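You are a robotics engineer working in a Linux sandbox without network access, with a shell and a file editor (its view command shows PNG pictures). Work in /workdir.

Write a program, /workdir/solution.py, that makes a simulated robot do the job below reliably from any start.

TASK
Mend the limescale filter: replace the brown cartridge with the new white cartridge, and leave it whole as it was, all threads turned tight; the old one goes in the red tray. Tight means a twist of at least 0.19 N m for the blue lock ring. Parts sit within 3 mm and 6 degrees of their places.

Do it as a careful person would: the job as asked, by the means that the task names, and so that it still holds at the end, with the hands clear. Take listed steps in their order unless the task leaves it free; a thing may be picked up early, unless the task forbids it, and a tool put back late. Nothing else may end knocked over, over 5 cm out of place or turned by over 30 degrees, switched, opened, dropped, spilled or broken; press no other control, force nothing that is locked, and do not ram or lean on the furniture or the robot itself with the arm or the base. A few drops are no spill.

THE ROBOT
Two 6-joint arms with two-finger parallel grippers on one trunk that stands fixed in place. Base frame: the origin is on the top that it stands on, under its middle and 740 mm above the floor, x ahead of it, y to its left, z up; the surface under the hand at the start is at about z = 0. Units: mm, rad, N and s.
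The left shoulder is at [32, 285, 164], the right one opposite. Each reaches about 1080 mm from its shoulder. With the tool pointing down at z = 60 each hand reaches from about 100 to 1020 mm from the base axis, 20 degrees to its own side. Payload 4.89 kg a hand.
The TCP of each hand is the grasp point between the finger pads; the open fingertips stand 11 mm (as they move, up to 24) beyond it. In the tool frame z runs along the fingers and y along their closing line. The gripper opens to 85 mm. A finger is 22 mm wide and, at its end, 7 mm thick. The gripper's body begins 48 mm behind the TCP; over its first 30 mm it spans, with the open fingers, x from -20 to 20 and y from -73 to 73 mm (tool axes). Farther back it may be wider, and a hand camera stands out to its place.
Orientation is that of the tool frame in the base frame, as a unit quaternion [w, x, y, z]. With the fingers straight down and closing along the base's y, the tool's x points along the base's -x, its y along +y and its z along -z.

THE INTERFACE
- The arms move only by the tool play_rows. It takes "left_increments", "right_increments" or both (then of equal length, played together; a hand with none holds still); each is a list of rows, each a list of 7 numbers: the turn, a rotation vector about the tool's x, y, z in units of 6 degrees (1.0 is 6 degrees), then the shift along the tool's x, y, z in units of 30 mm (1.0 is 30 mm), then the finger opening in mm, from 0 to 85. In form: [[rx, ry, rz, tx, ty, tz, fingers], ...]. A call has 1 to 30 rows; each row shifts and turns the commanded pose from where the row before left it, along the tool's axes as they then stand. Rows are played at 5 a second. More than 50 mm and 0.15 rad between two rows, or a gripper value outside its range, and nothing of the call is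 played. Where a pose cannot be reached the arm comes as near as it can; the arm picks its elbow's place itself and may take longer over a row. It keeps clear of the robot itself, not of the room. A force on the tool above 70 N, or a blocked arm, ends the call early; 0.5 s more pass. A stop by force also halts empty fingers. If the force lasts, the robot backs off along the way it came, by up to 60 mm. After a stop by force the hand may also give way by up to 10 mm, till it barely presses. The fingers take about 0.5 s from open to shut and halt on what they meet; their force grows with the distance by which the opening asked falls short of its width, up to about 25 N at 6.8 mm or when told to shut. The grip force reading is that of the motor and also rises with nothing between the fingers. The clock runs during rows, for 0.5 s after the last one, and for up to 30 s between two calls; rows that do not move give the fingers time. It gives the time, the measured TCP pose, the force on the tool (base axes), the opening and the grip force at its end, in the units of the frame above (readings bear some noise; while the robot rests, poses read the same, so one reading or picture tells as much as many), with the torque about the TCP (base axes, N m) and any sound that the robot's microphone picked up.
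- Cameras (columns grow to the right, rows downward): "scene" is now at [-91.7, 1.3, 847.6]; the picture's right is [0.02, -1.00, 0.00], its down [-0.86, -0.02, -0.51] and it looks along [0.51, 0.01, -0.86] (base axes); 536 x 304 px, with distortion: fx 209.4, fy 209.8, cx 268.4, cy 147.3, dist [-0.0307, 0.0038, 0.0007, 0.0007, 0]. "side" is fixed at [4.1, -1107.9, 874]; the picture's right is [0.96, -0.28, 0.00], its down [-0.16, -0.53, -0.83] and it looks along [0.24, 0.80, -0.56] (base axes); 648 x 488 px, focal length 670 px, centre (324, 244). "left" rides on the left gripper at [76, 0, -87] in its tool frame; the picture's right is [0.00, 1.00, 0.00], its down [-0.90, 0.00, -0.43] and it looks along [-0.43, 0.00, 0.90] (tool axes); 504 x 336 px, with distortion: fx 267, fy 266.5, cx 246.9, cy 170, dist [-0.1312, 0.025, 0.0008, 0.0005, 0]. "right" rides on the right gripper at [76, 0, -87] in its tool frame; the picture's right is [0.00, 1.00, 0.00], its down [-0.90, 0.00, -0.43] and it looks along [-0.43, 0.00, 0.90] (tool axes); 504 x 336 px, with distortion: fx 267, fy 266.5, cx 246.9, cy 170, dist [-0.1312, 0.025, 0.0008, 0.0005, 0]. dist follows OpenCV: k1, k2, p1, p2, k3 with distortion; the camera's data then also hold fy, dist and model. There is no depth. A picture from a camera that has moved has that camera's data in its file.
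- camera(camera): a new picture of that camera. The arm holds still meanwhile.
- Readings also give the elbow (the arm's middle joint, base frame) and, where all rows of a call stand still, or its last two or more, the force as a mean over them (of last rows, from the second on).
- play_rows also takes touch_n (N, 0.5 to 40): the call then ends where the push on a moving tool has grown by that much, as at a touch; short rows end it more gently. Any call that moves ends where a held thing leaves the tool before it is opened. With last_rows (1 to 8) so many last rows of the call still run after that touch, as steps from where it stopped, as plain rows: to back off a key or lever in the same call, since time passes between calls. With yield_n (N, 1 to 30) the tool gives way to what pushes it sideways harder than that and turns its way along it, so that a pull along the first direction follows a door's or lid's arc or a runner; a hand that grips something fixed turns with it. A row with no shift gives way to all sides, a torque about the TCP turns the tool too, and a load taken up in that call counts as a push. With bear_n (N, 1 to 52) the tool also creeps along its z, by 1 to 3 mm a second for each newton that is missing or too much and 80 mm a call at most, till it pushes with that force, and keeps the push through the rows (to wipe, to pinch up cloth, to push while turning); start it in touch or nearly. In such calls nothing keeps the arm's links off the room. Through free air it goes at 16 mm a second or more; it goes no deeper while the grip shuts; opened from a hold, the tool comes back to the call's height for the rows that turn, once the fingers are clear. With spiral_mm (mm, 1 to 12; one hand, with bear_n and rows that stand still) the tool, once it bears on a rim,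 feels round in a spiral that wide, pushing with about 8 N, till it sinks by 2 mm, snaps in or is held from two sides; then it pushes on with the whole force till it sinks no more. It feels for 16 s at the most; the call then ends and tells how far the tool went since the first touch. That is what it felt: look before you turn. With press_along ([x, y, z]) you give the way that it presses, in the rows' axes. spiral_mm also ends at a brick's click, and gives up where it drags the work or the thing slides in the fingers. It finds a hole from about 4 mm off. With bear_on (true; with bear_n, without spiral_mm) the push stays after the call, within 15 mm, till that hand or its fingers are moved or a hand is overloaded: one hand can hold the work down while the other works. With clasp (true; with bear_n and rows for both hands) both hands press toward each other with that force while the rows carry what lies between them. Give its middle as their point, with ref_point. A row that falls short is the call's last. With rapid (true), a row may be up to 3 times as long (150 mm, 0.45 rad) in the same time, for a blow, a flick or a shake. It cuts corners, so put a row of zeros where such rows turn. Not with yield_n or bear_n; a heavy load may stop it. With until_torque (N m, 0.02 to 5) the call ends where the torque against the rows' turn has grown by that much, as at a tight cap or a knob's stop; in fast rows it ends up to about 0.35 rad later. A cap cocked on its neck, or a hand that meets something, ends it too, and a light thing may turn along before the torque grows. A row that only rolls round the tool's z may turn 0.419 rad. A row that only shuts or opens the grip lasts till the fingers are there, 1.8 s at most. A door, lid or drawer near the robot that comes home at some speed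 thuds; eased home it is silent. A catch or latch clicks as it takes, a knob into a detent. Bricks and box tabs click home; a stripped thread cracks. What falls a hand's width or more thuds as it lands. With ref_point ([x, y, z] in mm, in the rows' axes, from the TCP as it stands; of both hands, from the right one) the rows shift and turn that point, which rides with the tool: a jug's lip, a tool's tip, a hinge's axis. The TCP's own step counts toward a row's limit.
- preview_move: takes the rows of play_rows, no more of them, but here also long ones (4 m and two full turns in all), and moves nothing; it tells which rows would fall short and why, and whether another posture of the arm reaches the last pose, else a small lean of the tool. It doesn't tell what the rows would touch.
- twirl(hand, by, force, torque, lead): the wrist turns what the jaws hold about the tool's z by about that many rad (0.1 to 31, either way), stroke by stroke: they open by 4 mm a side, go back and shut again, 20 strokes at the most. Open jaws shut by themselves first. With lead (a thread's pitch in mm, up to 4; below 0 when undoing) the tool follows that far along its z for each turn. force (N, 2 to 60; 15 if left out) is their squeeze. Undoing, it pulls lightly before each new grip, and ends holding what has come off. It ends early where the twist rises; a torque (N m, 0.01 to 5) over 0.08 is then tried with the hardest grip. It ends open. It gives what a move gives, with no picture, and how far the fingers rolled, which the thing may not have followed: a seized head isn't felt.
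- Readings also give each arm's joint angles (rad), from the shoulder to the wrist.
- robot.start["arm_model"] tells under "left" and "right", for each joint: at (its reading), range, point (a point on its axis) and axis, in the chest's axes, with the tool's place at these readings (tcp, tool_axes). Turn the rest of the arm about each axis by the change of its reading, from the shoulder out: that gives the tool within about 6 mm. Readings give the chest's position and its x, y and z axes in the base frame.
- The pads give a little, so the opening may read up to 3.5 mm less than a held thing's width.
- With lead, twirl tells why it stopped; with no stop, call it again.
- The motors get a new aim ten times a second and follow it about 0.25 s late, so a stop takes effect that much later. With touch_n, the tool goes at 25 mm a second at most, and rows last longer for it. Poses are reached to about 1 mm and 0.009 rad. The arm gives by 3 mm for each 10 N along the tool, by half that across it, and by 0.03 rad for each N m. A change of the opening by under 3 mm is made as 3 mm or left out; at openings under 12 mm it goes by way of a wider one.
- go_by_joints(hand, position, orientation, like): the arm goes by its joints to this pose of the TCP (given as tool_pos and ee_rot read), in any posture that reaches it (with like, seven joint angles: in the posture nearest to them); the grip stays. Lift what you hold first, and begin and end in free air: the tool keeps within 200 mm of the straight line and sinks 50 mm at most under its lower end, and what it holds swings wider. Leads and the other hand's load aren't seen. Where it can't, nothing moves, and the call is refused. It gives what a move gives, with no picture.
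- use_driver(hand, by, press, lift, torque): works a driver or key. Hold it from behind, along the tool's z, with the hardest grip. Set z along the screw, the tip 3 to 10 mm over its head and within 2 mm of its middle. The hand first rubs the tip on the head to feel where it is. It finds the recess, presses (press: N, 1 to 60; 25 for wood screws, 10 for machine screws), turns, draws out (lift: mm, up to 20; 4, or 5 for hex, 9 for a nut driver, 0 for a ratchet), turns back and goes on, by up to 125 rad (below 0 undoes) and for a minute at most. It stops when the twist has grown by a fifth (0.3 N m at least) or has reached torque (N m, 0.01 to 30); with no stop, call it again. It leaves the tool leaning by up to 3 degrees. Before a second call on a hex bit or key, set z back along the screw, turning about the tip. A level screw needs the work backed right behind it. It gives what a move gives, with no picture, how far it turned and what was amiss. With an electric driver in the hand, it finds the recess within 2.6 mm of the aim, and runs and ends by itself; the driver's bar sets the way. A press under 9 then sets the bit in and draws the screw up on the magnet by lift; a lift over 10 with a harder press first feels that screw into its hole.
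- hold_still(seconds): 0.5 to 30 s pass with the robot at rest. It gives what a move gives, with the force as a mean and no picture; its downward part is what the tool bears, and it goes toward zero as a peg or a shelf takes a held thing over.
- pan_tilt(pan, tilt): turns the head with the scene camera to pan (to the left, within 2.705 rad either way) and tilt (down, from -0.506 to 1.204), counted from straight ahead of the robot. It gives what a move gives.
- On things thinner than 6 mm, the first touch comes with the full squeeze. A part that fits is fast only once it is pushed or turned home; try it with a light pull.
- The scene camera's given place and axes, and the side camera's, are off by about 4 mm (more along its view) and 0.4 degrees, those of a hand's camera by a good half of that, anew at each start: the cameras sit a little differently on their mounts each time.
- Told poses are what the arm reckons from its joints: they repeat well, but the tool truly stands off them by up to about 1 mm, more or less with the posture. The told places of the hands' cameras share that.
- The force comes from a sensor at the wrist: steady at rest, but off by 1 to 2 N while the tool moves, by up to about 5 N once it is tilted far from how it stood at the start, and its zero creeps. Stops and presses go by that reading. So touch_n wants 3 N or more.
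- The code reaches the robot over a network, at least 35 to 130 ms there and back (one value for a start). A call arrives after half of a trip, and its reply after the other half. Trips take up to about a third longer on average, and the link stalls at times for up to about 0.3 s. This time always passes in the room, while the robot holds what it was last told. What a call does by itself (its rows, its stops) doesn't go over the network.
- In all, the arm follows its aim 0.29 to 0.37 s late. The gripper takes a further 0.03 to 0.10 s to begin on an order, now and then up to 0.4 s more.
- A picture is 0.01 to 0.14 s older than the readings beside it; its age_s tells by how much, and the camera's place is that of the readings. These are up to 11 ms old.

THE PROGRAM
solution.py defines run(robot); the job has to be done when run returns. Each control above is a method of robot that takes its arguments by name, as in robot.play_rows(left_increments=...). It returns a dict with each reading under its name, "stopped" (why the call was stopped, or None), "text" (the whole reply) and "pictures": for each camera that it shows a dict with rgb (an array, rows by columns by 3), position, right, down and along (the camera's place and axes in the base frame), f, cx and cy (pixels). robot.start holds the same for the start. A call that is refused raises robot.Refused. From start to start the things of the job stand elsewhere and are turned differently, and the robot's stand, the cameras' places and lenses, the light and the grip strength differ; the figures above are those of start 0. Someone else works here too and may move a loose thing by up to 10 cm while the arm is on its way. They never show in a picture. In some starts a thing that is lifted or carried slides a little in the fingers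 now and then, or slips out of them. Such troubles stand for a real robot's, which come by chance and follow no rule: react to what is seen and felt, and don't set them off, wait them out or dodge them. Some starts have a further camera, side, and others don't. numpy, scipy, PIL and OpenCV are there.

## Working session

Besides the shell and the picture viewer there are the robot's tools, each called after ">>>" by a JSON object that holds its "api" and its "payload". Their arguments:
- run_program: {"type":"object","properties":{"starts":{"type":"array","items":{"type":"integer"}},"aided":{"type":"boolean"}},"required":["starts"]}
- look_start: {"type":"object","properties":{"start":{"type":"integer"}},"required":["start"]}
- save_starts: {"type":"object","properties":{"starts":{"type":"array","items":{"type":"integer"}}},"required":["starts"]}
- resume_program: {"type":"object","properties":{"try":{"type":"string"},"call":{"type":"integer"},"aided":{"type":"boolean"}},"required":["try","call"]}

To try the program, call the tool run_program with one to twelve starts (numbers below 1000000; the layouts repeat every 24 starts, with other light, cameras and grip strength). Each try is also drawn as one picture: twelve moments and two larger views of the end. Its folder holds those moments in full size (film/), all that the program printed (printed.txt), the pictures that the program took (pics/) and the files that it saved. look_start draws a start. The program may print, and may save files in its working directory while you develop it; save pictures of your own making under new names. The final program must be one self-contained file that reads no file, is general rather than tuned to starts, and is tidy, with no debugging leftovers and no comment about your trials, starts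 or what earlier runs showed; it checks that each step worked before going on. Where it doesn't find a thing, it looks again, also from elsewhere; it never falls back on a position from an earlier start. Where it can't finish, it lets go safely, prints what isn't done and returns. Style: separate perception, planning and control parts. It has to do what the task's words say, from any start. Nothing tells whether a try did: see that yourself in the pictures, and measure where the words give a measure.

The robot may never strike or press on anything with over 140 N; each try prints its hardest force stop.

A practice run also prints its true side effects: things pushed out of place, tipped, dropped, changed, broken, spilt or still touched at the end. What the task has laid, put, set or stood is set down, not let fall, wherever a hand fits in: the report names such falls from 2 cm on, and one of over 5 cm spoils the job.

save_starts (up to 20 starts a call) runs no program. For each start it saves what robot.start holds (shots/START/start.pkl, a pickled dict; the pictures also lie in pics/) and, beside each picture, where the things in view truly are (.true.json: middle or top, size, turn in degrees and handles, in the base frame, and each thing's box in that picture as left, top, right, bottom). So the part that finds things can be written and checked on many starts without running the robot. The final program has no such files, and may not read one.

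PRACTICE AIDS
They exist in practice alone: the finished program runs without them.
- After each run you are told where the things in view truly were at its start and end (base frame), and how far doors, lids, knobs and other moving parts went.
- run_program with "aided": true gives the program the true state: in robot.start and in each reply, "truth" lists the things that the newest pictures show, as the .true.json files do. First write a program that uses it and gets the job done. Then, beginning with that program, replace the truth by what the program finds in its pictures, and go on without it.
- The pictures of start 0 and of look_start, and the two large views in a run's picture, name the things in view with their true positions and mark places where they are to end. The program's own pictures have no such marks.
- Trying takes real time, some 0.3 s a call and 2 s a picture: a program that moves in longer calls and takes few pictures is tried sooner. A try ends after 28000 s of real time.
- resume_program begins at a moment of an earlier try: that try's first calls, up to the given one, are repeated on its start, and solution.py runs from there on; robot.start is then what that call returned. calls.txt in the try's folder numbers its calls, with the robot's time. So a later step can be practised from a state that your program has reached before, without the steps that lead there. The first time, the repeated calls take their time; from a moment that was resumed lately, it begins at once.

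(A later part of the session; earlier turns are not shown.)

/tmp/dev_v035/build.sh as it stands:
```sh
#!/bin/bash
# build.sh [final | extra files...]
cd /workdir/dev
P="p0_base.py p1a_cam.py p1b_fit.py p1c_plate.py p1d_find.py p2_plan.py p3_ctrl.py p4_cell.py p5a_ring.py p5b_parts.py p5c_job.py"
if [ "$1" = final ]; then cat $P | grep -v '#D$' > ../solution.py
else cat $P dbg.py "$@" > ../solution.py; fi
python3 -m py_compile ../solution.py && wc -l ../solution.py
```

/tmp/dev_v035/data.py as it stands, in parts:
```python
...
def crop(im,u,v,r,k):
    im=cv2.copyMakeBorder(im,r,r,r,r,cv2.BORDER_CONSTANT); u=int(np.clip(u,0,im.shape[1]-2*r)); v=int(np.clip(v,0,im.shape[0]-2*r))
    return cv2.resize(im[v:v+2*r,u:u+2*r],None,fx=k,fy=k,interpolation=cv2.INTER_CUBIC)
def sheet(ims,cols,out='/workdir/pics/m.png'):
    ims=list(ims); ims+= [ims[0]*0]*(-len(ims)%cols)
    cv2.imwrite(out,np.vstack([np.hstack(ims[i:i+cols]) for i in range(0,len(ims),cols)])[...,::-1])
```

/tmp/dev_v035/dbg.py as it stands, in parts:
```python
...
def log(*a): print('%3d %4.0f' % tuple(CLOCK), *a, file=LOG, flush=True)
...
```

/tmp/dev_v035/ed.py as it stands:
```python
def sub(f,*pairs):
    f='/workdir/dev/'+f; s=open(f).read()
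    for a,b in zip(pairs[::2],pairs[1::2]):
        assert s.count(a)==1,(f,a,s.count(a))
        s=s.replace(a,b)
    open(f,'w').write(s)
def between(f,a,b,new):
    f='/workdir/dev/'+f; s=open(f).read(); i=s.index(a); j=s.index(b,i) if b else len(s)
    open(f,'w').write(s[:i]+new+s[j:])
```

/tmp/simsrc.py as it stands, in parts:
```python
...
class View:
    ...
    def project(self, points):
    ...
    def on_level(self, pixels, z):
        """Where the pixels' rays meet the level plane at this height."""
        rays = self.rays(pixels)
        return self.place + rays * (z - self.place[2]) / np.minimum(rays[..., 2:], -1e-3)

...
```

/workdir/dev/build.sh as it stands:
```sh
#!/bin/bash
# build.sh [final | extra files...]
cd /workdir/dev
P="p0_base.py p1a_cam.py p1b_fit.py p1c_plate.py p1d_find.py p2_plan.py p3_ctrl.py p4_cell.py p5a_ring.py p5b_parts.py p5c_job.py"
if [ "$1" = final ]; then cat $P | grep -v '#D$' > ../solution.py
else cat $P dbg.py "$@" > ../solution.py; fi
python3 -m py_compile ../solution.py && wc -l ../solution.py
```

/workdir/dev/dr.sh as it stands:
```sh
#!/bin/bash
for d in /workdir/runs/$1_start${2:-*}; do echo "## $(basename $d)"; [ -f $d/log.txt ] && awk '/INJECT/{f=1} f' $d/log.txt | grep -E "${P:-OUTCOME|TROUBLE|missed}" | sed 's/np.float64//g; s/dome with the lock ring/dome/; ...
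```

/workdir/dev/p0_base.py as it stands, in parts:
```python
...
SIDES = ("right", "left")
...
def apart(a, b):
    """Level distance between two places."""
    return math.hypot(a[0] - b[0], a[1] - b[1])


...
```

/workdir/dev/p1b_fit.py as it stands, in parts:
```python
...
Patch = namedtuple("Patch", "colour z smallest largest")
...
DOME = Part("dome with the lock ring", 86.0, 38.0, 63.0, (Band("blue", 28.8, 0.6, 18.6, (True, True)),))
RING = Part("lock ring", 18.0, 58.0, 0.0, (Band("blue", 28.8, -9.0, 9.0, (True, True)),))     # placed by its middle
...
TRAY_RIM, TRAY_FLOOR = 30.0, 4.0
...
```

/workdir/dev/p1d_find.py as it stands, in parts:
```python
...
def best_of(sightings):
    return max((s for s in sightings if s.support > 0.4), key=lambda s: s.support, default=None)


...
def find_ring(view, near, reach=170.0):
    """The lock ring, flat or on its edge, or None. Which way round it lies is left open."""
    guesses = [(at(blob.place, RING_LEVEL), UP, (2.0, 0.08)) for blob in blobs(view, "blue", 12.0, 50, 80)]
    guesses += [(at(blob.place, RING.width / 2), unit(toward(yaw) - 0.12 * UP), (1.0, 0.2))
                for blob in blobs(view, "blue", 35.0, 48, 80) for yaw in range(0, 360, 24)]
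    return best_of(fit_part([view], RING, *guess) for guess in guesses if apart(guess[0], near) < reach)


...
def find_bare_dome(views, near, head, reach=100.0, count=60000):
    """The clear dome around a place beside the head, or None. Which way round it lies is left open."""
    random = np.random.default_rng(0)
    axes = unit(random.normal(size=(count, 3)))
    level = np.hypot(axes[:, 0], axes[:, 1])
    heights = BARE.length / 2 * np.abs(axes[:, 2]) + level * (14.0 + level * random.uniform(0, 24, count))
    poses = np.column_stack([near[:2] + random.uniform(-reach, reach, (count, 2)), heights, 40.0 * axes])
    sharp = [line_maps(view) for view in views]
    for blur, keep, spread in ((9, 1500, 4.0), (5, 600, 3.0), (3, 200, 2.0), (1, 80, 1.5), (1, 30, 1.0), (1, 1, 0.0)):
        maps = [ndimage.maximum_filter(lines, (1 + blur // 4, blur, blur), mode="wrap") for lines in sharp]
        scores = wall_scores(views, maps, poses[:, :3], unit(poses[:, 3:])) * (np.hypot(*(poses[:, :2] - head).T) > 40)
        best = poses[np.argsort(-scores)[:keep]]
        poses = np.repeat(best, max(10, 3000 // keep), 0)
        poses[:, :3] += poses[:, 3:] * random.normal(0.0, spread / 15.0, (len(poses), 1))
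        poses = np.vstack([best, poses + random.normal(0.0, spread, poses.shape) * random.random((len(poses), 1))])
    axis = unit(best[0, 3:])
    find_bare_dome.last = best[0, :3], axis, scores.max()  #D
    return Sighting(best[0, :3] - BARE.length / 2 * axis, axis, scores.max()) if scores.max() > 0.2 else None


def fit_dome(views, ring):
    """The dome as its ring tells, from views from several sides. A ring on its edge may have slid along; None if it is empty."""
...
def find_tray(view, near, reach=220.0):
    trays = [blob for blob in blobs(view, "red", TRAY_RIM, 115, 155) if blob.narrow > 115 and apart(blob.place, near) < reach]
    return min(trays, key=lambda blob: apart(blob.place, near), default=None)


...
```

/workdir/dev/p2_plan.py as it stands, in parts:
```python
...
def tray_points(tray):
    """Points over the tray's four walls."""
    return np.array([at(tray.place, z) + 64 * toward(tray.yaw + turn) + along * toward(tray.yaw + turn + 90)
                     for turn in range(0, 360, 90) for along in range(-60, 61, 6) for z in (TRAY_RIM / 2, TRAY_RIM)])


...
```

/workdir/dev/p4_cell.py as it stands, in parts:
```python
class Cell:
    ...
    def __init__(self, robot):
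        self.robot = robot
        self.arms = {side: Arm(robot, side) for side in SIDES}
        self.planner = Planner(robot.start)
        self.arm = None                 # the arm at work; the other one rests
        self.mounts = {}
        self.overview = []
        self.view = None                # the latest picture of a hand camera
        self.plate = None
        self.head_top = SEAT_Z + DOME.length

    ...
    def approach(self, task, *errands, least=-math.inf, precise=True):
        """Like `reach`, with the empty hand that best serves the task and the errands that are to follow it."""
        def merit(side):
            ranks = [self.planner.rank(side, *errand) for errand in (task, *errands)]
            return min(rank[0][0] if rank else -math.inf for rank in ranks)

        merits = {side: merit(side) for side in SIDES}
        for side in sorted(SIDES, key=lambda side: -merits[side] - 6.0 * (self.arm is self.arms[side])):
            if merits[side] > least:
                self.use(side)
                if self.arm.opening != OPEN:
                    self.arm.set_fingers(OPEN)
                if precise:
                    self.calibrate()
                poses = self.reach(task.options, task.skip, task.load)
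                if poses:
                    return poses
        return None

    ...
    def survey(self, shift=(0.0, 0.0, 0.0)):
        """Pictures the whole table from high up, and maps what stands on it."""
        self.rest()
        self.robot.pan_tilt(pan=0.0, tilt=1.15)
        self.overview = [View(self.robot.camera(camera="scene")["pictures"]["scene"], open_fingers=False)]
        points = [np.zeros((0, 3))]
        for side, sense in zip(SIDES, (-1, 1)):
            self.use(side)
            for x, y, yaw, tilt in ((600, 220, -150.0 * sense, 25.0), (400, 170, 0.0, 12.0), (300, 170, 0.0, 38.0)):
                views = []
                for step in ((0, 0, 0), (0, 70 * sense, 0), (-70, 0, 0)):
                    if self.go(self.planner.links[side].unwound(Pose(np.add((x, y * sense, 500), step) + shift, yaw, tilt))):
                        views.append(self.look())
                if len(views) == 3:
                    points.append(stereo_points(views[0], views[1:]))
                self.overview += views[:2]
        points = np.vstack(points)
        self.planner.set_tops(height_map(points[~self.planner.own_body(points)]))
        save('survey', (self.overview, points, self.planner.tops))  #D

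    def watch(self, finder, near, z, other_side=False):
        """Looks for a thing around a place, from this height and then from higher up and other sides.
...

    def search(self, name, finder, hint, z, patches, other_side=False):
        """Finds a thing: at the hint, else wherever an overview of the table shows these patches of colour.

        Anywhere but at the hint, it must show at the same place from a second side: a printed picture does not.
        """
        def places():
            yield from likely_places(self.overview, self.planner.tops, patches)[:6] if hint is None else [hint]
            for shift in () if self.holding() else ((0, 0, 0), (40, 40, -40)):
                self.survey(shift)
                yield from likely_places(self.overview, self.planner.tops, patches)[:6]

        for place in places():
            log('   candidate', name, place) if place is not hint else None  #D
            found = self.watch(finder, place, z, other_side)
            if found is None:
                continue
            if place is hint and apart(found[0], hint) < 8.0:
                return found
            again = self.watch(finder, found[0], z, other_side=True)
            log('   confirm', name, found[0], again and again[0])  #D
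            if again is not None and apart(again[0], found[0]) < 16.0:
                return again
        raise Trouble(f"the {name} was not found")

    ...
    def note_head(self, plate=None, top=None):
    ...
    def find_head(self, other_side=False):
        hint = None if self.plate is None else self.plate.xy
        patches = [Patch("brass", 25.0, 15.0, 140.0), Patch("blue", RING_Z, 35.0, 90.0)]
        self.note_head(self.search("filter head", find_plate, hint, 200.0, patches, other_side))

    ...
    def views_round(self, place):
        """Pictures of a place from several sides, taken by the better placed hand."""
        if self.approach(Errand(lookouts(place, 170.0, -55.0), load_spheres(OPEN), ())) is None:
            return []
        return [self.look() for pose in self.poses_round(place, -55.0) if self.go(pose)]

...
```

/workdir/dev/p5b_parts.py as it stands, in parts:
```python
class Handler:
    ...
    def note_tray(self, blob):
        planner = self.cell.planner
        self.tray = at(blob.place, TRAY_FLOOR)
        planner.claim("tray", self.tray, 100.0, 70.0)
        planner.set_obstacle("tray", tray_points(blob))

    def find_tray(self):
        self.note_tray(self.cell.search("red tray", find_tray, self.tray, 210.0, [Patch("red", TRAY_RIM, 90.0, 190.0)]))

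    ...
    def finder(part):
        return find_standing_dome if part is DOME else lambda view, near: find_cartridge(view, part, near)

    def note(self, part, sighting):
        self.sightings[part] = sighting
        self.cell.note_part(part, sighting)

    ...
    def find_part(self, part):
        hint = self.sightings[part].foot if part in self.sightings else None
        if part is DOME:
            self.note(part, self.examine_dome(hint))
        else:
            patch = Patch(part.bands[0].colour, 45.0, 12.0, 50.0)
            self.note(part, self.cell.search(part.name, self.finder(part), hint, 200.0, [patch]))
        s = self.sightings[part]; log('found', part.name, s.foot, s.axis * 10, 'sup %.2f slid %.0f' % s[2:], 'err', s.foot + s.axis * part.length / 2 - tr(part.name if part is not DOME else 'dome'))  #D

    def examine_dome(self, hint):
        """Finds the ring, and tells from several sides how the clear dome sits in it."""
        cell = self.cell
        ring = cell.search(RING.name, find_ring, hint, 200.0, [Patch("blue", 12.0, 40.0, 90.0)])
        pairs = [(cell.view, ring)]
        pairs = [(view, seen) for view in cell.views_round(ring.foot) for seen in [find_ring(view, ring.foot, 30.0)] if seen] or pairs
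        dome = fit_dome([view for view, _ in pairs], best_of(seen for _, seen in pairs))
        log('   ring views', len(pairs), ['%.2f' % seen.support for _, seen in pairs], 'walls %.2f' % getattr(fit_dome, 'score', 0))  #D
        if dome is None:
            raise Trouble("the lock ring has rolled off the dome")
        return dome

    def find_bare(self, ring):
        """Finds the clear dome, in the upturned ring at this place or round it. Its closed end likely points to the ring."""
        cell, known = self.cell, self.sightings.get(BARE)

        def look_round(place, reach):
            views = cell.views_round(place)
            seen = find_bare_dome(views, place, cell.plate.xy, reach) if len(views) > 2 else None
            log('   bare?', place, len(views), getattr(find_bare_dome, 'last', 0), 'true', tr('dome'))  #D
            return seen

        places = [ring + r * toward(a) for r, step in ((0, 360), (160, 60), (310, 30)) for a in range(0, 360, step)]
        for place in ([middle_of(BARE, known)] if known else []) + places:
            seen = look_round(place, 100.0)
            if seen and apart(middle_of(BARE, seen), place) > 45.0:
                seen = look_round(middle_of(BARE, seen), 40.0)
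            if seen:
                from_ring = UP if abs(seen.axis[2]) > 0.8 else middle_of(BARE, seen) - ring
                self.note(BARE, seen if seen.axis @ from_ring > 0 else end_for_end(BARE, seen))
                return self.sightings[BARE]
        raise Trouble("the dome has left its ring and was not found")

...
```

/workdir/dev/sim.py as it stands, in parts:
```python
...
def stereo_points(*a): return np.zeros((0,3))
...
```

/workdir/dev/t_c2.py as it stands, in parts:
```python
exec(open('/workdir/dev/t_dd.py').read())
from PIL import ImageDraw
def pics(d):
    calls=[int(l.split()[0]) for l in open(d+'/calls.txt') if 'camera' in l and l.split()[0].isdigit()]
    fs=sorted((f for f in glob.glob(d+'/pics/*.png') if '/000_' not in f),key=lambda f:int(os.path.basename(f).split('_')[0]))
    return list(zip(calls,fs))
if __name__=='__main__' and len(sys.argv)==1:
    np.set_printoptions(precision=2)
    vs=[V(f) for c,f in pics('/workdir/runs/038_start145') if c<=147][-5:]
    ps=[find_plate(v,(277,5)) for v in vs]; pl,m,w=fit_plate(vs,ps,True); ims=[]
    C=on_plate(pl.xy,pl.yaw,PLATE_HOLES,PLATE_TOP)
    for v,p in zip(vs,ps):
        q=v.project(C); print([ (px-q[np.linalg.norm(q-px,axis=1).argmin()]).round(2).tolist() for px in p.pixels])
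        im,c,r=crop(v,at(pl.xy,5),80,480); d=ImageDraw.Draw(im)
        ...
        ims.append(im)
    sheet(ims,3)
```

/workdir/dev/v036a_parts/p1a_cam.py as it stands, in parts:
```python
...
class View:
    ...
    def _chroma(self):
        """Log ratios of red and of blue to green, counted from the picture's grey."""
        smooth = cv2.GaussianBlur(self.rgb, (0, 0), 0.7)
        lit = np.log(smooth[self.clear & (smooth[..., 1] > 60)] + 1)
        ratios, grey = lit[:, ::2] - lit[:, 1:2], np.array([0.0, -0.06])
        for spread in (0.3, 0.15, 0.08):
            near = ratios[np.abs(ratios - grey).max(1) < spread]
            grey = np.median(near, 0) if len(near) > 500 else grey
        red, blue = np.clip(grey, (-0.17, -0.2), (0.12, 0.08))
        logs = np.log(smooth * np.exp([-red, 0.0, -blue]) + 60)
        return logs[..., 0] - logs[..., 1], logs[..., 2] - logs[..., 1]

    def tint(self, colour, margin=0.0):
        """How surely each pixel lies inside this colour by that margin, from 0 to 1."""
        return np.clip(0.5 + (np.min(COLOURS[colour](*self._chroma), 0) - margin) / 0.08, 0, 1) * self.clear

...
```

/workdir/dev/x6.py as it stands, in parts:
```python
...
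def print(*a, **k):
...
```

```bash
cd /workdir/dev; python3 - <<'E'
from ed import *
between('p1a_cam.py','        """Log ratios of red and of blue','    def tint(','''        """Log ratios of red and of blue to green, counted from the picture's grey. Overexposed blue shows as cyan."""
        smooth = cv2.GaussianBlur(self.rgb, (0, 0), 0.7)
        unclipped = smooth.max(2) < 250
        lit = np.log(smooth[self.clear & unclipped & (smooth[..., 1] > 60)] + 1)
        ratios, grey = lit[:, ::2] - lit[:, 1:2], np.array([0.0, -0.06])
        for spread in (0.3, 0.15, 0.08):
            near = ratios[np.abs(ratios - grey).max(1) < spread]
            grey = np.median(near, 0) if len(near) > 500 else grey
        cast = np.insert(np.clip(grey, (-0.17, -0.2), (0.12, 0.08)), 1, 0.0)
        red, green, blue = np.moveaxis(np.log(smooth * np.exp(-cast * unclipped[..., None]) + 60), 2, 0)
        return red - green, np.where(smooth[..., 2] > 245, green - red - 0.05, blue - green)

''')
sub('p4_cell.py',
'''        self.mounts = {}
''','''        self.mounts = {}
        self.glare = dict.fromkeys(SIDES, 0.0)      # the overexposed share of each hand camera's pictures
''',
'''key=lambda side: -merits[side] - 6.0 * (self.arm is self.arms[side])):''',
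'''key=lambda side: 40.0 * self.glare[side] - merits[side] - 6.0 * (self.arm is self.arms[side])):''',
'''                    points.append(stereo_points(views[0], views[1:]))
''','''                    points.append(stereo_points(views[0], views[1:]))
                    self.glare[side] = np.mean(self.view.rgb[self.view.clear] > 250)
''',
'''    def search(self, name, finder, hint, z, patches, other_side=False):
        """Finds a thing: at the hint, else wherever an overview of the table shows these patches of colour.

        Anywhere but at the hint, it must show at the same place from a second side: a printed picture does not.
''','''    def search(self, name, finder, hint, z, patches, other_side=False):
        """Yields finds of a thing: at the hint, then wherever an overview of the table shows these patches of colour.

        Anywhere but at the hint, it must show at the same place from a second side, as a printed picture seldom does.
''',
'''            if found is None:
                continue
            if place is hint and apart(found[0], hint) < 8.0:
                return found
            again = self.watch(finder, found[0], z, other_side=True)
            log('   confirm', name, found[0], again and again[0])  #D
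            if again is not None and apart(again[0], found[0]) < 16.0:
                return again
''','''            if found and (place is not hint or apart(found[0], hint) >= 8.0):
                again = self.watch(finder, found[0], z, other_side=True)
                log('   confirm', name, found[0], again and again[0])  #D
                found = again if again and apart(again[0], found[0]) < 16.0 else None
            if found:
                yield found
''',
'''self.note_head(self.search("filter head", find_plate, hint, 200.0, patches, other_side))''',
'''self.note_head(next(self.search("filter head", find_plate, hint, 200.0, patches, other_side)))''')
sub('p5b_parts.py',
'''self.note_tray(self.cell.search("red tray", find_tray, self.tray, 210.0, [Patch("red", TRAY_RIM, 90.0, 190.0)]))''',
'''self.note_tray(next(self.cell.search("red tray", find_tray, self.tray, 210.0, [Patch("red", TRAY_RIM, 90.0, 190.0)])))''',
'''self.note(part, self.cell.search(part.name, self.finder(part), hint, 200.0, [patch]))''',
'''self.note(part, next(self.cell.search(part.name, self.finder(part), hint, 200.0, [patch])))''')
between('p5b_parts.py','        ring = cell.search(RING.name','    def find_bare(','''        for ring in cell.search(DOME.name, find_ring, hint, 200.0, [Patch("blue", 12.0, 40.0, 90.0)]):
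            first = cell.view, ring
            pairs = [(view, find_ring(view, ring.foot, 30.0)) for view in cell.views_round(ring.foot)]
            views, rings = zip(*[pair for pair in pairs if pair[1]] or [first])
            dome = fit_dome(views, best_of(rings))
            log('   ring views', len(pairs), ['%.2f' % seen.support for seen in rings], 'walls %.2f' % getattr(fit_dome, 'score', 0))  #D
            if dome:
                return dome

''')
E
grep -n "search\|\.rgb\|glare" sim.py sim_dbg.py dbg.py | head; cat sm.sh; sed -i 's/scores.max() > 0.2 else/scores.max() > 0.18 else/' p1d_find.py; python3 - <<'E'
import glob,os,numpy as np
from PIL import Image
# glare as the survey would measure it (last survey view of each hand)
for d in ['038_start148','035_start9614','036_start121','038_start147','035_start9623']:
    out=[]
    for side in ('left','right'):
        fs=sorted((f for f in glob.glob('/workdir/runs/'+d+'/pics/*_%s.png'%side) if '/000_' not in f),key=lambda f:int(os.path.basename(f).split('_')[0]))
        out.append([round(float((np.array(Image.open(f).convert('RGB'))[:220]>250).mean()),2) for f in fs[2:9:3]])
    print(d,out)
E
```

```text
#!/bin/bash
# sm.sh lo hi p_slip : two halves in parallel, short report
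export OMP_NUM_THREADS=1; cd /workdir/dev; m=$(( ($1+$2)/2 ))
f() { timeout 560 python3 sim.py $1 $2 $3 0.002 | grep -v " ok " | sed -E "s/'Note: [^']*', //g; s/ [0-9]+ calls.* L([0-9]+) head/ L\1 head/; s/Not done.*//; s/dome with the lock ring/dome/g; s/ new \[[^]]*\] [a-z0-9 -]*//; s/  */ /g" | cut -c1-260; }
f $1 $m $3 > /tmp/s1 & f $m $2 $3 > /tmp/s2; wait; cat /tmp/s1 /tmp/s2
038_start148 [[0.36, 0.61, 0.3], [0.0, 0.0, 0.07]]
035_start9614 [[0.0, 0.0, 0.02], [0.13, 0.23, 0.06]]
036_start121 [[0.0, 0.0, 0.06], [0.17, 0.11, 0.17]]
038_start147 [[0.01, 0.0, 0.03], [0.03, 0.01, 0.1]]
035_start9623 [[0.0, 0.0, 0.0], [0.0, 0.02, 0.1]]
```

```bash
cd /workdir/dev; python3 - <<'E'
from ed import *
sub('p4_cell.py',
'''        self.glare = dict.fromkeys(SIDES, 0.0)      # the overexposed share of each hand camera's pictures
''','''        self.dazzled = set()            # the hands whose pictures are overexposed
''',
'''        merits = {side: merit(side) for side in SIDES}
        for side in sorted(SIDES, key=lambda side: 40.0 * self.glare[side] - merits[side] - 6.0 * (self.arm is self.arms[side])):''',
'''        merits = {side: merit(side) for side in SIDES}
        favour = {side: 6.0 * (self.arm is self.arms[side]) - 15.0 * (side in self.dazzled) for side in SIDES}
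        for side in sorted(SIDES, key=lambda side: -merits[side] - favour[side]):''',
'''                    self.glare[side] = np.mean(self.view.rgb[self.view.clear] > 250)
''','''                if any(np.mean(view.rgb[view.clear] > 250) > 0.35 for view in views):
                    self.dazzled.add(side)
''')
E
cat > /tmp/tt.py <<'E'
import sys; sys.argv.append('x')
exec(open('/workdir/dev/t_c2.py').read())
ims=[]
for d in sorted(glob.glob('/workdir/runs/035_start*')):
    c0=[int(l.split()[0]) for l in open(d+'/log.txt') if 'tray seen' in l][0] if os.path.exists(d+'/log.txt') else None
    for c,f in pics(d)[19:]:
        if 'scene' in f: continue
        v=V(f); b=find_tray(v,v.on_level(np.array([v.centre]),0)[0],150)
        if b:
            im,p,r=crop(v,b.place,120,250); dr=ImageDraw.Draw(im)
            for x in (v.project(tray_points(b))+.5-p+r)*125/r: dr.ellipse([x[0]-1,x[1]-1,x[0]+1,x[1]+1],fill='cyan')
            ims.append(im); break
sheet(ims,6)
E
python3 /tmp/tt.py; ./sm.sh 0 40 0.25
```

```text
0 BAD L19 head [429. 16.] 83 tray [ 227. -183.]['slip dome [531. -2.] lying -180', 'slip bare [576. 152.] lying 176', 'moved dome [528. -93.]'] ['Stopped: no hand gets the dome back into its ring. 
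bad 1
37 BAD L3 head [ 342. -113.] 73 tray [ 237. -299.]['slip dome [307. -12.] lying -180'] ['Stopped: no hand gets at the lying bare dome. 
bad 1
```

View /tmp/m.png

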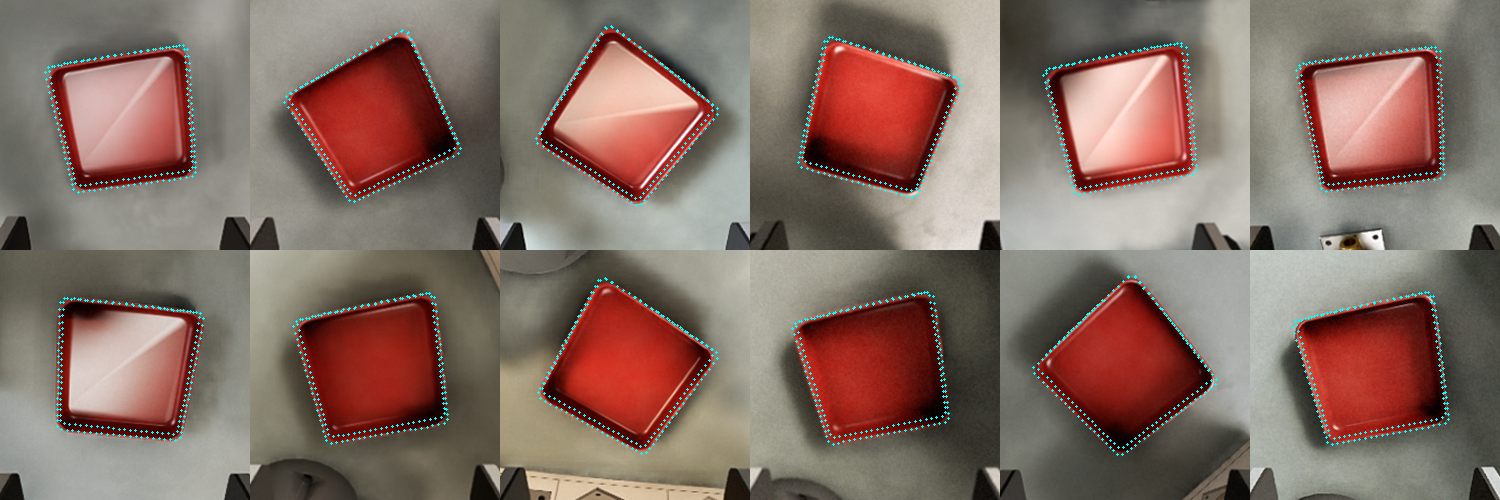

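```bash
cd /workdir/dev; sed -i 's/^LEFT = .*/LEFT = {DOME: 0, NEW: 3, OLD: 3}/' x6.py; ./build.sh x6.py; python3 lint.py | tail; cp -r p*.py /tmp/
```

```text
2332 ../solution.py
undefined set()
unused ['__getattr__']
attrs {'append'}
long [2273, 2279, 2326]
```

>>> {"api": "run_program", "payload": {"starts": [148,157,158,159,160,161,162,163,164,165,166,167], "aided": true}}

```text
start 148: the program ran to its end; ended at 1411 s after 994 calls; force stops 0; side effects: none; picture: runs/039_start148/film.png
truly, at the start (base frame, mm): limescale filter head middle [396.0, -114.0, 29.0], turned -14.0 degrees; white cartridge middle [262.0, 186.0, 46.0], turned 66.0 degrees; clear filter dome middle [396.0, -114.0, 85.0], turned -14.0 degrees; blue lock ring middle [396.0, -114.0, 52.0], turned -14.0 degrees; brown cartridge middle [396.0, -114.0, 80.0], turned -14.0 degrees; scale scrap top [287.0, -302.0, 4.0], turned -93.0 degrees; limescale filter leaflet middle [612.0, -382.0, 133.0], turned -90.0 degrees; red tray middle [287.0, -302.0, 15.0], turned -93.0 degrees
truly, at the end (base frame, mm): limescale filter head middle [397.0, -111.0, 29.0], turned -14.0 degrees; white cartridge middle [397.0, -111.0, 80.0], turned 113.0 degrees; clear filter dome middle [398.0, -111.0, 85.0], turned -15.0 degrees; blue lock ring middle [397.0, -111.0, 57.0], turned 50.0 degrees; brown cartridge middle [318.0, -319.0, 18.0], turned 152.0 degrees; scale scrap top [286.0, -302.0, 4.0], turned -93.0 degrees; muddy handkerchief middle [-252.0, -832.0, 21.0], its own corners [[-133.0, -752.0, 21.0], [-326.0, -712.0, 21.0], [-367.0, -907.0, 21.0], [-174.0, -947.0, 21.0]], 100% lying open
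Done.

start 157: the program ran to its end; ended at 1213 s after 871 calls; force stops 0; side effects: none; picture: runs/039_start157/film.png
truly, at the start (base frame, mm): limescale filter head middle [219.0, 83.0, 29.0], turned -115.0 degrees; white cartridge middle [234.0, 242.0, 46.0], turned 162.0 degrees; clear filter dome middle [219.0, 83.0, 85.0], turned -115.0 degrees; blue lock ring middle [219.0, 83.0, 52.0], turned -115.0 degrees; brown cartridge middle [219.0, 83.0, 80.0], turned -115.0 degrees; scale scrap top [220.0, -144.0, 4.0], turned -92.0 degrees; blue pyjama top middle [499.0, 468.0, 23.0], its own corners (two of the hem, then the upper outer ends) [[410.0, 448.0, 2.0], [480.0, 389.0, 15.0], [554.0, 380.0, 11.0], [464.0, 569.0, 1.0]], the middle of its top edge [606.0, 434.0, 14.0], 24% lying open; limescale filter leaflet middle [506.0, -298.0, 133.0], turned -101.0 degrees
truly, at the end (base frame, mm): limescale filter head middle [219.0, 83.0, 29.0], turned -115.0 degrees; white cartridge middle [219.0, 84.0, 80.0], turned 115.0 degrees; clear filter dome middle [219.0, 83.0, 85.0], turned -119.0 degrees; blue lock ring middle [219.0, 83.0, 57.0], turned -83.0 degrees; brown cartridge middle [219.0, -144.0, 42.0], turned 82.0 degrees; scale scrap top [220.0, -144.0, 4.0], turned -92.0 degrees; muddy handkerchief middle [-303.0, -732.0, 21.0], its own corners [[-183.0, -652.0, 21.0], [-376.0, -612.0, 21.0], [-417.0, -807.0, 21.0], [-224.0, -847.0, 21.0]], 100% lying open
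Done.

start 158: the program ran to its end; ended at 1553 s after 1088 calls; force stops 0; side effects: none; picture: runs/039_start158/film.png
truly, at the start (base frame, mm): limescale filter head middle [77.0, -125.0, 29.0], turned 133.0 degrees; white cartridge middle [310.0, -118.0, 14.0], turned 40.0 degrees; clear filter dome middle [77.0, -125.0, 85.0], turned 133.0 degrees; blue lock ring middle [77.0, -125.0, 52.0], turned 133.0 degrees; brown cartridge middle [77.0, -125.0, 80.0], turned 133.0 degrees; scale scrap top [-4.0, 194.0, 4.0], turned 130.0 degrees; blue pyjama top middle [296.0, -506.0, 23.0], its own corners (two of the hem, then the upper outer ends) [[345.0, -430.0, 2.0], [254.0, -438.0, 15.0], [195.0, -484.0, 11.0], [393.0, -553.0, 1.0]], the middle of its top edge [197.0, -559.0, 14.0], 24% lying open; cartridge stand middle [397.0, -164.0, 10.0], turned 129.0 degrees; yellow soap middle [474.0, 57.0, 11.0], turned 144.0 degrees
truly, at the end (base frame, mm): limescale filter head middle [78.0, -124.0, 29.0], turned 135.0 degrees; white cartridge middle [231.0, -421.0, 14.0], turned 66.0 degrees; clear filter dome middle [254.0, 52.0, 43.0], turned 136.0 degrees; blue lock ring middle [255.0, 51.0, 10.0], turned -157.0 degrees; brown cartridge middle [-5.0, 193.0, 42.0], turned 75.0 degrees; scale scrap top [-4.0, 194.0, 4.0], turned 130.0 degrees; damp guest towel middle [-265.0, 685.0, 35.0], its own corners [[-307.0, 599.0, 23.0], [-198.0, 631.0, 23.0], [-218.0, 862.0, 23.0], [-408.0, 692.0, 24.0]], 49% lying open
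Stopped: no hand gets at the lying white cartridge. Not done: fit the white cartridge, put the dome back, tighten the lock ring, clear the hands.

start 159: the program ran to its end; ended at 878 s after 625 calls; force stops 0; side effects: none; picture: runs/039_start159/film.png
truly, at the start (base frame, mm): limescale filter head middle [306.0, -38.0, 29.0], turned -82.0 degrees; white cartridge middle [228.0, 228.0, 14.0], turned 68.0 degrees; clear filter dome middle [306.0, -38.0, 85.0], turned -82.0 degrees; blue lock ring middle [306.0, -38.0, 52.0], turned -82.0 degrees; brown cartridge middle [306.0, -38.0, 80.0], turned -82.0 degrees; scale scrap top [292.0, -271.0, 4.0], turned -107.0 degrees; limescale filter leaflet middle [627.0, -422.0, 133.0], turned -87.0 degrees; blue pyjama top middle [599.0, 368.0, 23.0], its own corners (two of the hem, then the upper outer ends) [[510.0, 348.0, 2.0], [580.0, 289.0, 15.0], [654.0, 280.0, 11.0], [564.0, 469.0, 1.0]], the middle of its top edge [706.0, 334.0, 14.0], 24% lying open; cartridge stand middle [311.0, 171.0, 10.0], turned -105.0 degrees
truly, at the end (base frame, mm): limescale filter head middle [306.0, -38.0, 29.0], turned -81.0 degrees; white cartridge middle [306.0, -38.0, 80.0], turned 21.0 degrees; clear filter dome middle [306.0, -38.0, 85.0], turned -81.0 degrees; blue lock ring middle [306.0, -38.0, 57.0], turned -21.0 degrees; brown cartridge middle [292.0, -270.0, 42.0], turned -90.0 degrees; scale scrap top [292.0, -271.0, 4.0], turned -107.0 degrees; muddy handkerchief middle [-203.0, -832.0, 21.0], its own corners [[-83.0, -752.0, 21.0], [-276.0, -712.0, 21.0], [-317.0, -907.0, 21.0], [-124.0, -947.0, 21.0]], 100% lying open
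Done.

start 160: the program ran to its end; ended at 671 s after 497 calls; force stops 0; side effects: none; picture: runs/039_start160/film.png
truly, at the start (base frame, mm): limescale filter head middle [175.0, 74.0, 29.0], turned -28.0 degrees; white cartridge middle [152.0, 219.0, 46.0], turned -38.0 degrees; clear filter dome middle [175.0, 74.0, 85.0], turned -28.0 degrees; blue lock ring middle [175.0, 74.0, 52.0], turned -28.0 degrees; brown cartridge middle [175.0, 74.0, 80.0], turned -28.0 degrees; scale scrap top [85.0, -231.0, 4.0], turned -79.0 degrees; blue pyjama top middle [399.0, 418.0, 23.0], its own corners (two of the hem, then the upper outer ends) [[310.0, 398.0, 2.0], [380.0, 339.0, 15.0], [454.0, 330.0, 11.0], [364.0, 519.0, 1.0]], the middle of its top edge [506.0, 384.0, 14.0], 24% lying open; limescale filter leaflet middle [419.0, -329.0, 133.0], turned -87.0 degrees
truly, at the end (base frame, mm): limescale filter head middle [177.0, 74.0, 29.0], turned -27.0 degrees; white cartridge middle [178.0, 74.0, 80.0], turned -33.0 degrees; clear filter dome middle [178.0, 74.0, 85.0], turned -28.0 degrees; blue lock ring middle [177.0, 74.0, 57.0], turned 37.0 degrees; brown cartridge middle [83.0, -232.0, 42.0], turned -28.0 degrees; scale scrap top [85.0, -231.0, 4.0], turned -79.0 degrees; muddy handkerchief middle [-403.0, -782.0, 21.0], its own corners [[-283.0, -702.0, 21.0], [-476.0, -662.0, 21.0], [-517.0, -857.0, 21.0], [-324.0, -897.0, 21.0]], 100% lying open; damp guest towel middle [-48.0, -822.0, 35.0], its own corners [[43.0, -791.0, 23.0], [-56.0, -736.0, 23.0], [-206.0, -914.0, 23.0], [49.0, -928.0, 24.0]], 49% lying open
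Done.

start 161: the program ran to its end; ended at 642 s after 449 calls; force stops 0; side effects: none; picture: runs/039_start161/film.png
truly, at the start (base frame, mm): limescale filter head middle [210.0, -87.0, 29.0], turned -66.0 degrees; white cartridge middle [254.0, 242.0, 46.0], turned -1.0 degrees; clear filter dome middle [210.0, -87.0, 85.0], turned -66.0 degrees; blue lock ring middle [210.0, -87.0, 52.0], turned -66.0 degrees; brown cartridge middle [210.0, -87.0, 80.0], turned -66.0 degrees; scale scrap top [243.0, -288.0, 4.0], turned -68.0 degrees; limescale filter leaflet middle [521.0, -353.0, 133.0], turned -98.0 degrees; red tray middle [243.0, -288.0, 15.0], turned -68.0 degrees; cartridge stand middle [259.0, 188.0, 10.0], turned -54.0 degrees
truly, at the end (base frame, mm): limescale filter head middle [211.0, -86.0, 29.0], turned -66.0 degrees; white cartridge middle [211.0, -86.0, 80.0], turned -49.0 degrees; clear filter dome middle [211.0, -85.0, 85.0], turned -68.0 degrees; blue lock ring middle [211.0, -86.0, 57.0], turned -15.0 degrees; brown cartridge middle [241.0, -290.0, 42.0], turned -66.0 degrees; scale scrap top [243.0, -288.0, 4.0], turned -68.0 degrees; muddy handkerchief middle [-302.0, -782.0, 21.0], its own corners [[-183.0, -702.0, 21.0], [-376.0, -662.0, 21.0], [-417.0, -857.0, 21.0], [-224.0, -897.0, 21.0]], 100% lying open
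Done.

start 162: the program ran to its end; ended at 931 s after 741 calls; force stops 0; side effects: none; picture: runs/039_start162/film.png
truly, at the start (base frame, mm): limescale filter head middle [225.0, 40.0, 29.0], turned -36.0 degrees; white cartridge middle [201.0, 232.0, 46.0], turned 60.0 degrees; clear filter dome middle [225.0, 40.0, 85.0], turned -36.0 degrees; blue lock ring middle [225.0, 40.0, 52.0], turned -36.0 degrees; brown cartridge middle [225.0, 40.0, 80.0], turned -36.0 degrees; scale scrap top [227.0, -246.0, 4.0], turned -81.0 degrees; blue pyjama top middle [449.0, 368.0, 23.0], its own corners (two of the hem, then the upper outer ends) [[360.0, 348.0, 2.0], [430.0, 289.0, 15.0], [504.0, 280.0, 11.0], [413.0, 469.0, 1.0]], the middle of its top edge [556.0, 335.0, 14.0], 24% lying open; limescale filter leaflet middle [487.0, -397.0, 133.0], turned -86.0 degrees; red tray middle [227.0, -246.0, 15.0], turned -81.0 degrees
truly, at the end (base frame, mm): limescale filter head middle [225.0, 39.0, 29.0], turned -36.0 degrees; white cartridge middle [102.0, -13.0, 14.0], turned 167.0 degrees; clear filter dome middle [317.0, 131.0, 43.0], turned -36.0 degrees; blue lock ring middle [317.0, 131.0, 10.0], turned 22.0 degrees; brown cartridge middle [226.0, -246.0, 42.0], turned -35.0 degrees; scale scrap top [227.0, -246.0, 4.0], turned -81.0 degrees; muddy handkerchief middle [-352.0, -832.0, 21.0], its own corners [[-233.0, -752.0, 21.0], [-426.0, -712.0, 21.0], [-467.0, -907.0, 21.0], [-274.0, -947.0, 21.0]], 100% lying open
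Stopped: the white cartridge could not be picked up. Not done: fit the white cartridge, put the dome back, tighten the lock ring, clear the hands.

start 163: the program ran to its end; ended at 1019 s after 828 calls; force stops 0; side effects: none; picture: runs/039_start163/film.png
truly, at the start (base frame, mm): limescale filter head middle [297.0, -36.0, 29.0], turned -60.0 degrees; white cartridge middle [245.0, 271.0, 38.0], turned 59.0 degrees; clear filter dome middle [297.0, -36.0, 85.0], turned -60.0 degrees; blue lock ring middle [297.0, -36.0, 52.0], turned -60.0 degrees; brown cartridge middle [297.0, -36.0, 80.0], turned -60.0 degrees; scale scrap top [236.0, -306.0, 4.0], turned -109.0 degrees; limescale filter leaflet middle [479.0, -363.0, 133.0], turned -86.0 degrees; blue pyjama top middle [499.0, 418.0, 23.0], its own corners (two of the hem, then the upper outer ends) [[410.0, 398.0, 2.0], [480.0, 339.0, 15.0], [554.0, 330.0, 11.0], [464.0, 519.0, 1.0]], the middle of its top edge [606.0, 384.0, 14.0], 24% lying open
truly, at the end (base frame, mm): limescale filter head middle [299.0, -35.0, 29.0], turned -59.0 degrees; white cartridge middle [327.0, 126.0, 14.0], turned 106.0 degrees; clear filter dome middle [429.0, 0.0, 43.0], turned -60.0 degrees; blue lock ring middle [430.0, 0.0, 10.0], turned -10.0 degrees; brown cartridge middle [235.0, -306.0, 42.0], turned -74.0 degrees; scale scrap top [236.0, -306.0, 4.0], turned -109.0 degrees; muddy handkerchief middle [-303.0, -782.0, 21.0], its own corners [[-183.0, -702.0, 21.0], [-376.0, -662.0, 21.0], [-417.0, -857.0, 21.0], [-224.0, -897.0, 21.0]], 100% lying open
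Stopped: the white cartridge could not be picked up. Not done: fit the white cartridge, put the dome back, tighten the lock ring, clear the hands.

start 164: the program ran to its end; ended at 856 s after 610 calls; force stops 0; side effects: none; picture: runs/039_start164/film.png
truly, at the start (base frame, mm): limescale filter head middle [250.0, 23.0, 29.0], turned -106.0 degrees; white cartridge middle [112.0, 113.0, 14.0], turned 161.0 degrees; clear filter dome middle [250.0, 23.0, 85.0], turned -106.0 degrees; blue lock ring middle [250.0, 23.0, 52.0], turned -106.0 degrees; brown cartridge middle [250.0, 23.0, 80.0], turned -106.0 degrees; scale scrap top [229.0, -335.0, 4.0], turned -122.0 degrees; limescale filter leaflet middle [464.0, -360.0, 133.0], turned -96.0 degrees; blue pyjama top middle [449.0, 368.0, 23.0], its own corners (two of the hem, then the upper outer ends) [[360.0, 348.0, 2.0], [430.0, 289.0, 15.0], [504.0, 280.0, 11.0], [414.0, 469.0, 1.0]], the middle of its top edge [556.0, 334.0, 14.0], 24% lying open
truly, at the end (base frame, mm): limescale filter head middle [249.0, 25.0, 29.0], turned -105.0 degrees; white cartridge middle [248.0, 24.0, 80.0], turned -107.0 degrees; clear filter dome middle [249.0, 24.0, 85.0], turned -104.0 degrees; blue lock ring middle [249.0, 25.0, 57.0], turned -50.0 degrees; brown cartridge middle [229.0, -336.0, 42.0], turned -111.0 degrees; scale scrap top [229.0, -335.0, 4.0], turned -122.0 degrees; muddy handkerchief middle [-353.0, -832.0, 21.0], its own corners [[-233.0, -752.0, 21.0], [-426.0, -712.0, 21.0], [-467.0, -907.0, 21.0], [-274.0, -947.0, 21.0]], 100% lying open
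Done.

start 165: the program ran to its end; ended at 774 s after 527 calls; force stops 0; side effects: none; picture: runs/039_start165/film.png
truly, at the start (base frame, mm): limescale filter head middle [169.0, 20.0, 29.0], turned -118.0 degrees; white cartridge middle [292.0, 182.0, 14.0], turned -93.0 degrees; clear filter dome middle [169.0, 20.0, 85.0], turned -118.0 degrees; blue lock ring middle [169.0, 20.0, 52.0], turned -118.0 degrees; brown cartridge middle [169.0, 20.0, 80.0], turned -118.0 degrees; scale scrap top [259.0, -285.0, 4.0], turned -107.0 degrees; limescale filter leaflet middle [504.0, -359.0, 133.0], turned -94.0 degrees; blue pyjama top middle [499.0, 368.0, 23.0], its own corners (two of the hem, then the upper outer ends) [[410.0, 348.0, 2.0], [480.0, 289.0, 15.0], [554.0, 280.0, 11.0], [463.0, 469.0, 1.0]], the middle of its top edge [606.0, 335.0, 14.0], 24% lying open
truly, at the end (base frame, mm): limescale filter head middle [169.0, 20.0, 29.0], turned -118.0 degrees; white cartridge middle [169.0, 20.0, 80.0], turned -124.0 degrees; clear filter dome middle [170.0, 20.0, 85.0], turned -118.0 degrees; blue lock ring middle [169.0, 20.0, 57.0], turned -62.0 degrees; brown cartridge middle [260.0, -286.0, 42.0], turned -118.0 degrees; scale scrap top [259.0, -285.0, 4.0], turned -107.0 degrees; muddy handkerchief middle [-302.0, -832.0, 21.0], its own corners [[-183.0, -752.0, 21.0], [-376.0, -712.0, 21.0], [-417.0, -907.0, 21.0], [-224.0, -947.0, 21.0]], 100% lying open
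Done.

start 166: the program ran to its end; ended at 801 s after 556 calls; force stops 0; side effects: none; picture: runs/039_start166/film.png
truly, at the start (base frame, mm): limescale filter head middle [212.0, 85.0, 29.0], turned -134.0 degrees; white cartridge middle [196.0, 276.0, 46.0], turned -175.0 degrees; clear filter dome middle [212.0, 85.0, 85.0], turned -134.0 degrees; blue lock ring middle [212.0, 85.0, 52.0], turned -134.0 degrees; brown cartridge middle [212.0, 85.0, 80.0], turned -134.0 degrees; scale scrap top [251.0, -166.0, 4.0], turned -94.0 degrees; blue pyjama top middle [499.0, 468.0, 23.0], its own corners (two of the hem, then the upper outer ends) [[410.0, 448.0, 2.0], [480.0, 389.0, 15.0], [554.0, 380.0, 11.0], [464.0, 569.0, 1.0]], the middle of its top edge [606.0, 434.0, 14.0], 24% lying open; limescale filter leaflet middle [527.0, -317.0, 133.0], turned -84.0 degrees
truly, at the end (base frame, mm): limescale filter head middle [212.0, 85.0, 29.0], turned -134.0 degrees; white cartridge middle [429.0, 0.0, 38.0], turned 141.0 degrees; clear filter dome middle [335.0, 15.0, 43.0], turned -131.0 degrees; blue lock ring middle [336.0, 14.0, 10.0], turned -71.0 degrees; brown cartridge middle [221.0, -180.0, 18.0], turned 166.0 degrees; scale scrap top [251.0, -166.0, 4.0], turned -94.0 degrees; muddy handkerchief middle [-303.0, -732.0, 21.0], its own corners [[-183.0, -652.0, 21.0], [-376.0, -612.0, 21.0], [-417.0, -807.0, 21.0], [-224.0, -847.0, 21.0]], 100% lying open
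Stopped: there is no free place for the white cartridge. Not done: fit the white cartridge, put the dome back, tighten the lock ring, clear the hands.

start 167: the program ran to its end; ended at 1194 s after 875 calls; force stops 0; side effects: none; picture: runs/039_start167/film.png
truly, at the start (base frame, mm): limescale filter head middle [238.0, 82.0, 29.0], turned -135.0 degrees; white cartridge middle [225.0, 283.0, 46.0], turned 33.0 degrees; clear filter dome middle [238.0, 82.0, 85.0], turned -135.0 degrees; blue lock ring middle [238.0, 82.0, 52.0], turned -135.0 degrees; brown cartridge middle [238.0, 82.0, 80.0], turned -135.0 degrees; scale scrap top [234.0, -244.0, 4.0], turned -108.0 degrees; blue pyjama top middle [499.0, 418.0, 23.0], its own corners (two of the hem, then the upper outer ends) [[410.0, 398.0, 2.0], [480.0, 339.0, 15.0], [554.0, 330.0, 11.0], [464.0, 519.0, 1.0]], the middle of its top edge [606.0, 384.0, 14.0], 24% lying open; limescale filter leaflet middle [494.0, -339.0, 133.0], turned -96.0 degrees
truly, at the end (base frame, mm): limescale filter head middle [238.0, 84.0, 29.0], turned -136.0 degrees; white cartridge middle [237.0, 84.0, 80.0], turned 96.0 degrees; clear filter dome middle [238.0, 85.0, 85.0], turned -135.0 degrees; blue lock ring middle [238.0, 84.0, 57.0], turned -75.0 degrees; brown cartridge middle [234.0, -245.0, 42.0], turned 32.0 degrees; scale scrap top [234.0, -245.0, 4.0], turned -109.0 degrees; muddy handkerchief middle [-303.0, -782.0, 21.0], its own corners [[-183.0, -702.0, 21.0], [-376.0, -662.0, 21.0], [-417.0, -857.0, 21.0], [-224.0, -897.0, 21.0]], 100% lying open
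Done.
```

```bash
cd /workdir; P='OUTCOME|TROUBLE|missed' W=100 dev/dr.sh 039; 
```

```text
## 039_start148
407 617 OUTCOME brown [318, -319, 18] 89
544 810 OUTCOME white [484, -271, 14] 90
713 1046 OUTCOME white [481, -316, 14] 90
895 1255 OUTCOME white [455, -63, 16] 94
## 039_start157
304 430 OUTCOME brown [222, -109, 42] 0
334 464 OUTCOME brown [221, -127, 42] 0
491 665 OUTCOME brown [461, 72, 14] 90
573 778 OUTCOME white [299, 52, 14] 89
644 880 OUTCOME white [144, 58, 16] 94
717 983 OUTCOME white [285, 24, 14] 89
## 039_start158
667 953 OUTCOME brown [320, 176, 14] 90
727 1040 OUTCOME brown [256, 226, 14] 90
782 1124 OUTCOME brown [47, 181, 42] 0
985 1410 OUTCOME white [231, -421, 14] 90
1083 1536 TROUBLE no hand gets at the lying white
## 039_start159
293 416 OUTCOME brown [306, -154, 38] 0
319 448 OUTCOME brown [305, -176, 38] 0
353 488 OUTCOME brown [293, -247, 42] 0
484 686 OUTCOME white [274, 59, 38] 0
519 724 OUTCOME white [361, 42, 16] 94
569 795 OUTCOME white [429, 60, 38] 0
## 039_start160
375 512 OUTCOME white [173, 177, 38] 0
403 543 OUTCOME white [173, 177, 38] 0
433 577 OUTCOME white [196, 136, 38] 0
## 039_start161
331 472 OUTCOME white [294, -14, 14] 90
386 548 OUTCOME white [322, 19, 38] 0
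## 039_start162
330 466 OUTCOME white [212, 214, 46] 0
364 504 OUTCOME white [190, -37, 14] 90
419 576 OUTCOME white [102, -13, 14] 90
735 912 TROUBLE the white could not be picked up
## 039_start163
346 492 OUTCOME white [337, 39, 38] 0
376 527 OUTCOME white [372, -14, 26] 77
821 1001 TROUBLE the white could not be picked up
## 039_start164
346 504 OUTCOME brown [259, -109, 38] 0
445 633 OUTCOME white [345, 85, 14] 90
496 701 OUTCOME white [346, 146, 14] 90
549 767 OUTCOME white [317, 105, 38] 0
## 039_start165
351 510 OUTCOME white [306, 110, 14] 90
396 576 OUTCOME white [320, 57, 38] 0
431 617 OUTCOME white [220, -175, 14] 90
## 039_start166
292 430 OUTCOME brown [221, -180, 18] 90
455 661 OUTCOME white [208, 189, 38] 0
491 701 OUTCOME white [283, 43, 23] 74
541 754 TROUBLE there is no free place for the white
## 039_start167
309 428 OUTCOME brown [337, -89, 14] 90
442 598 OUTCOME brown [322, -117, 14] 90
548 743 OUTCOME white [395, -50, 14] 90
580 783 OUTCOME white [382, -57, 14] 90
612 824 OUTCOME white [469, -77, 14] 90
665 897 OUTCOME white [301, 12, 14] 89
783 1065 OUTCOME white [361, 33, 38] 0
```

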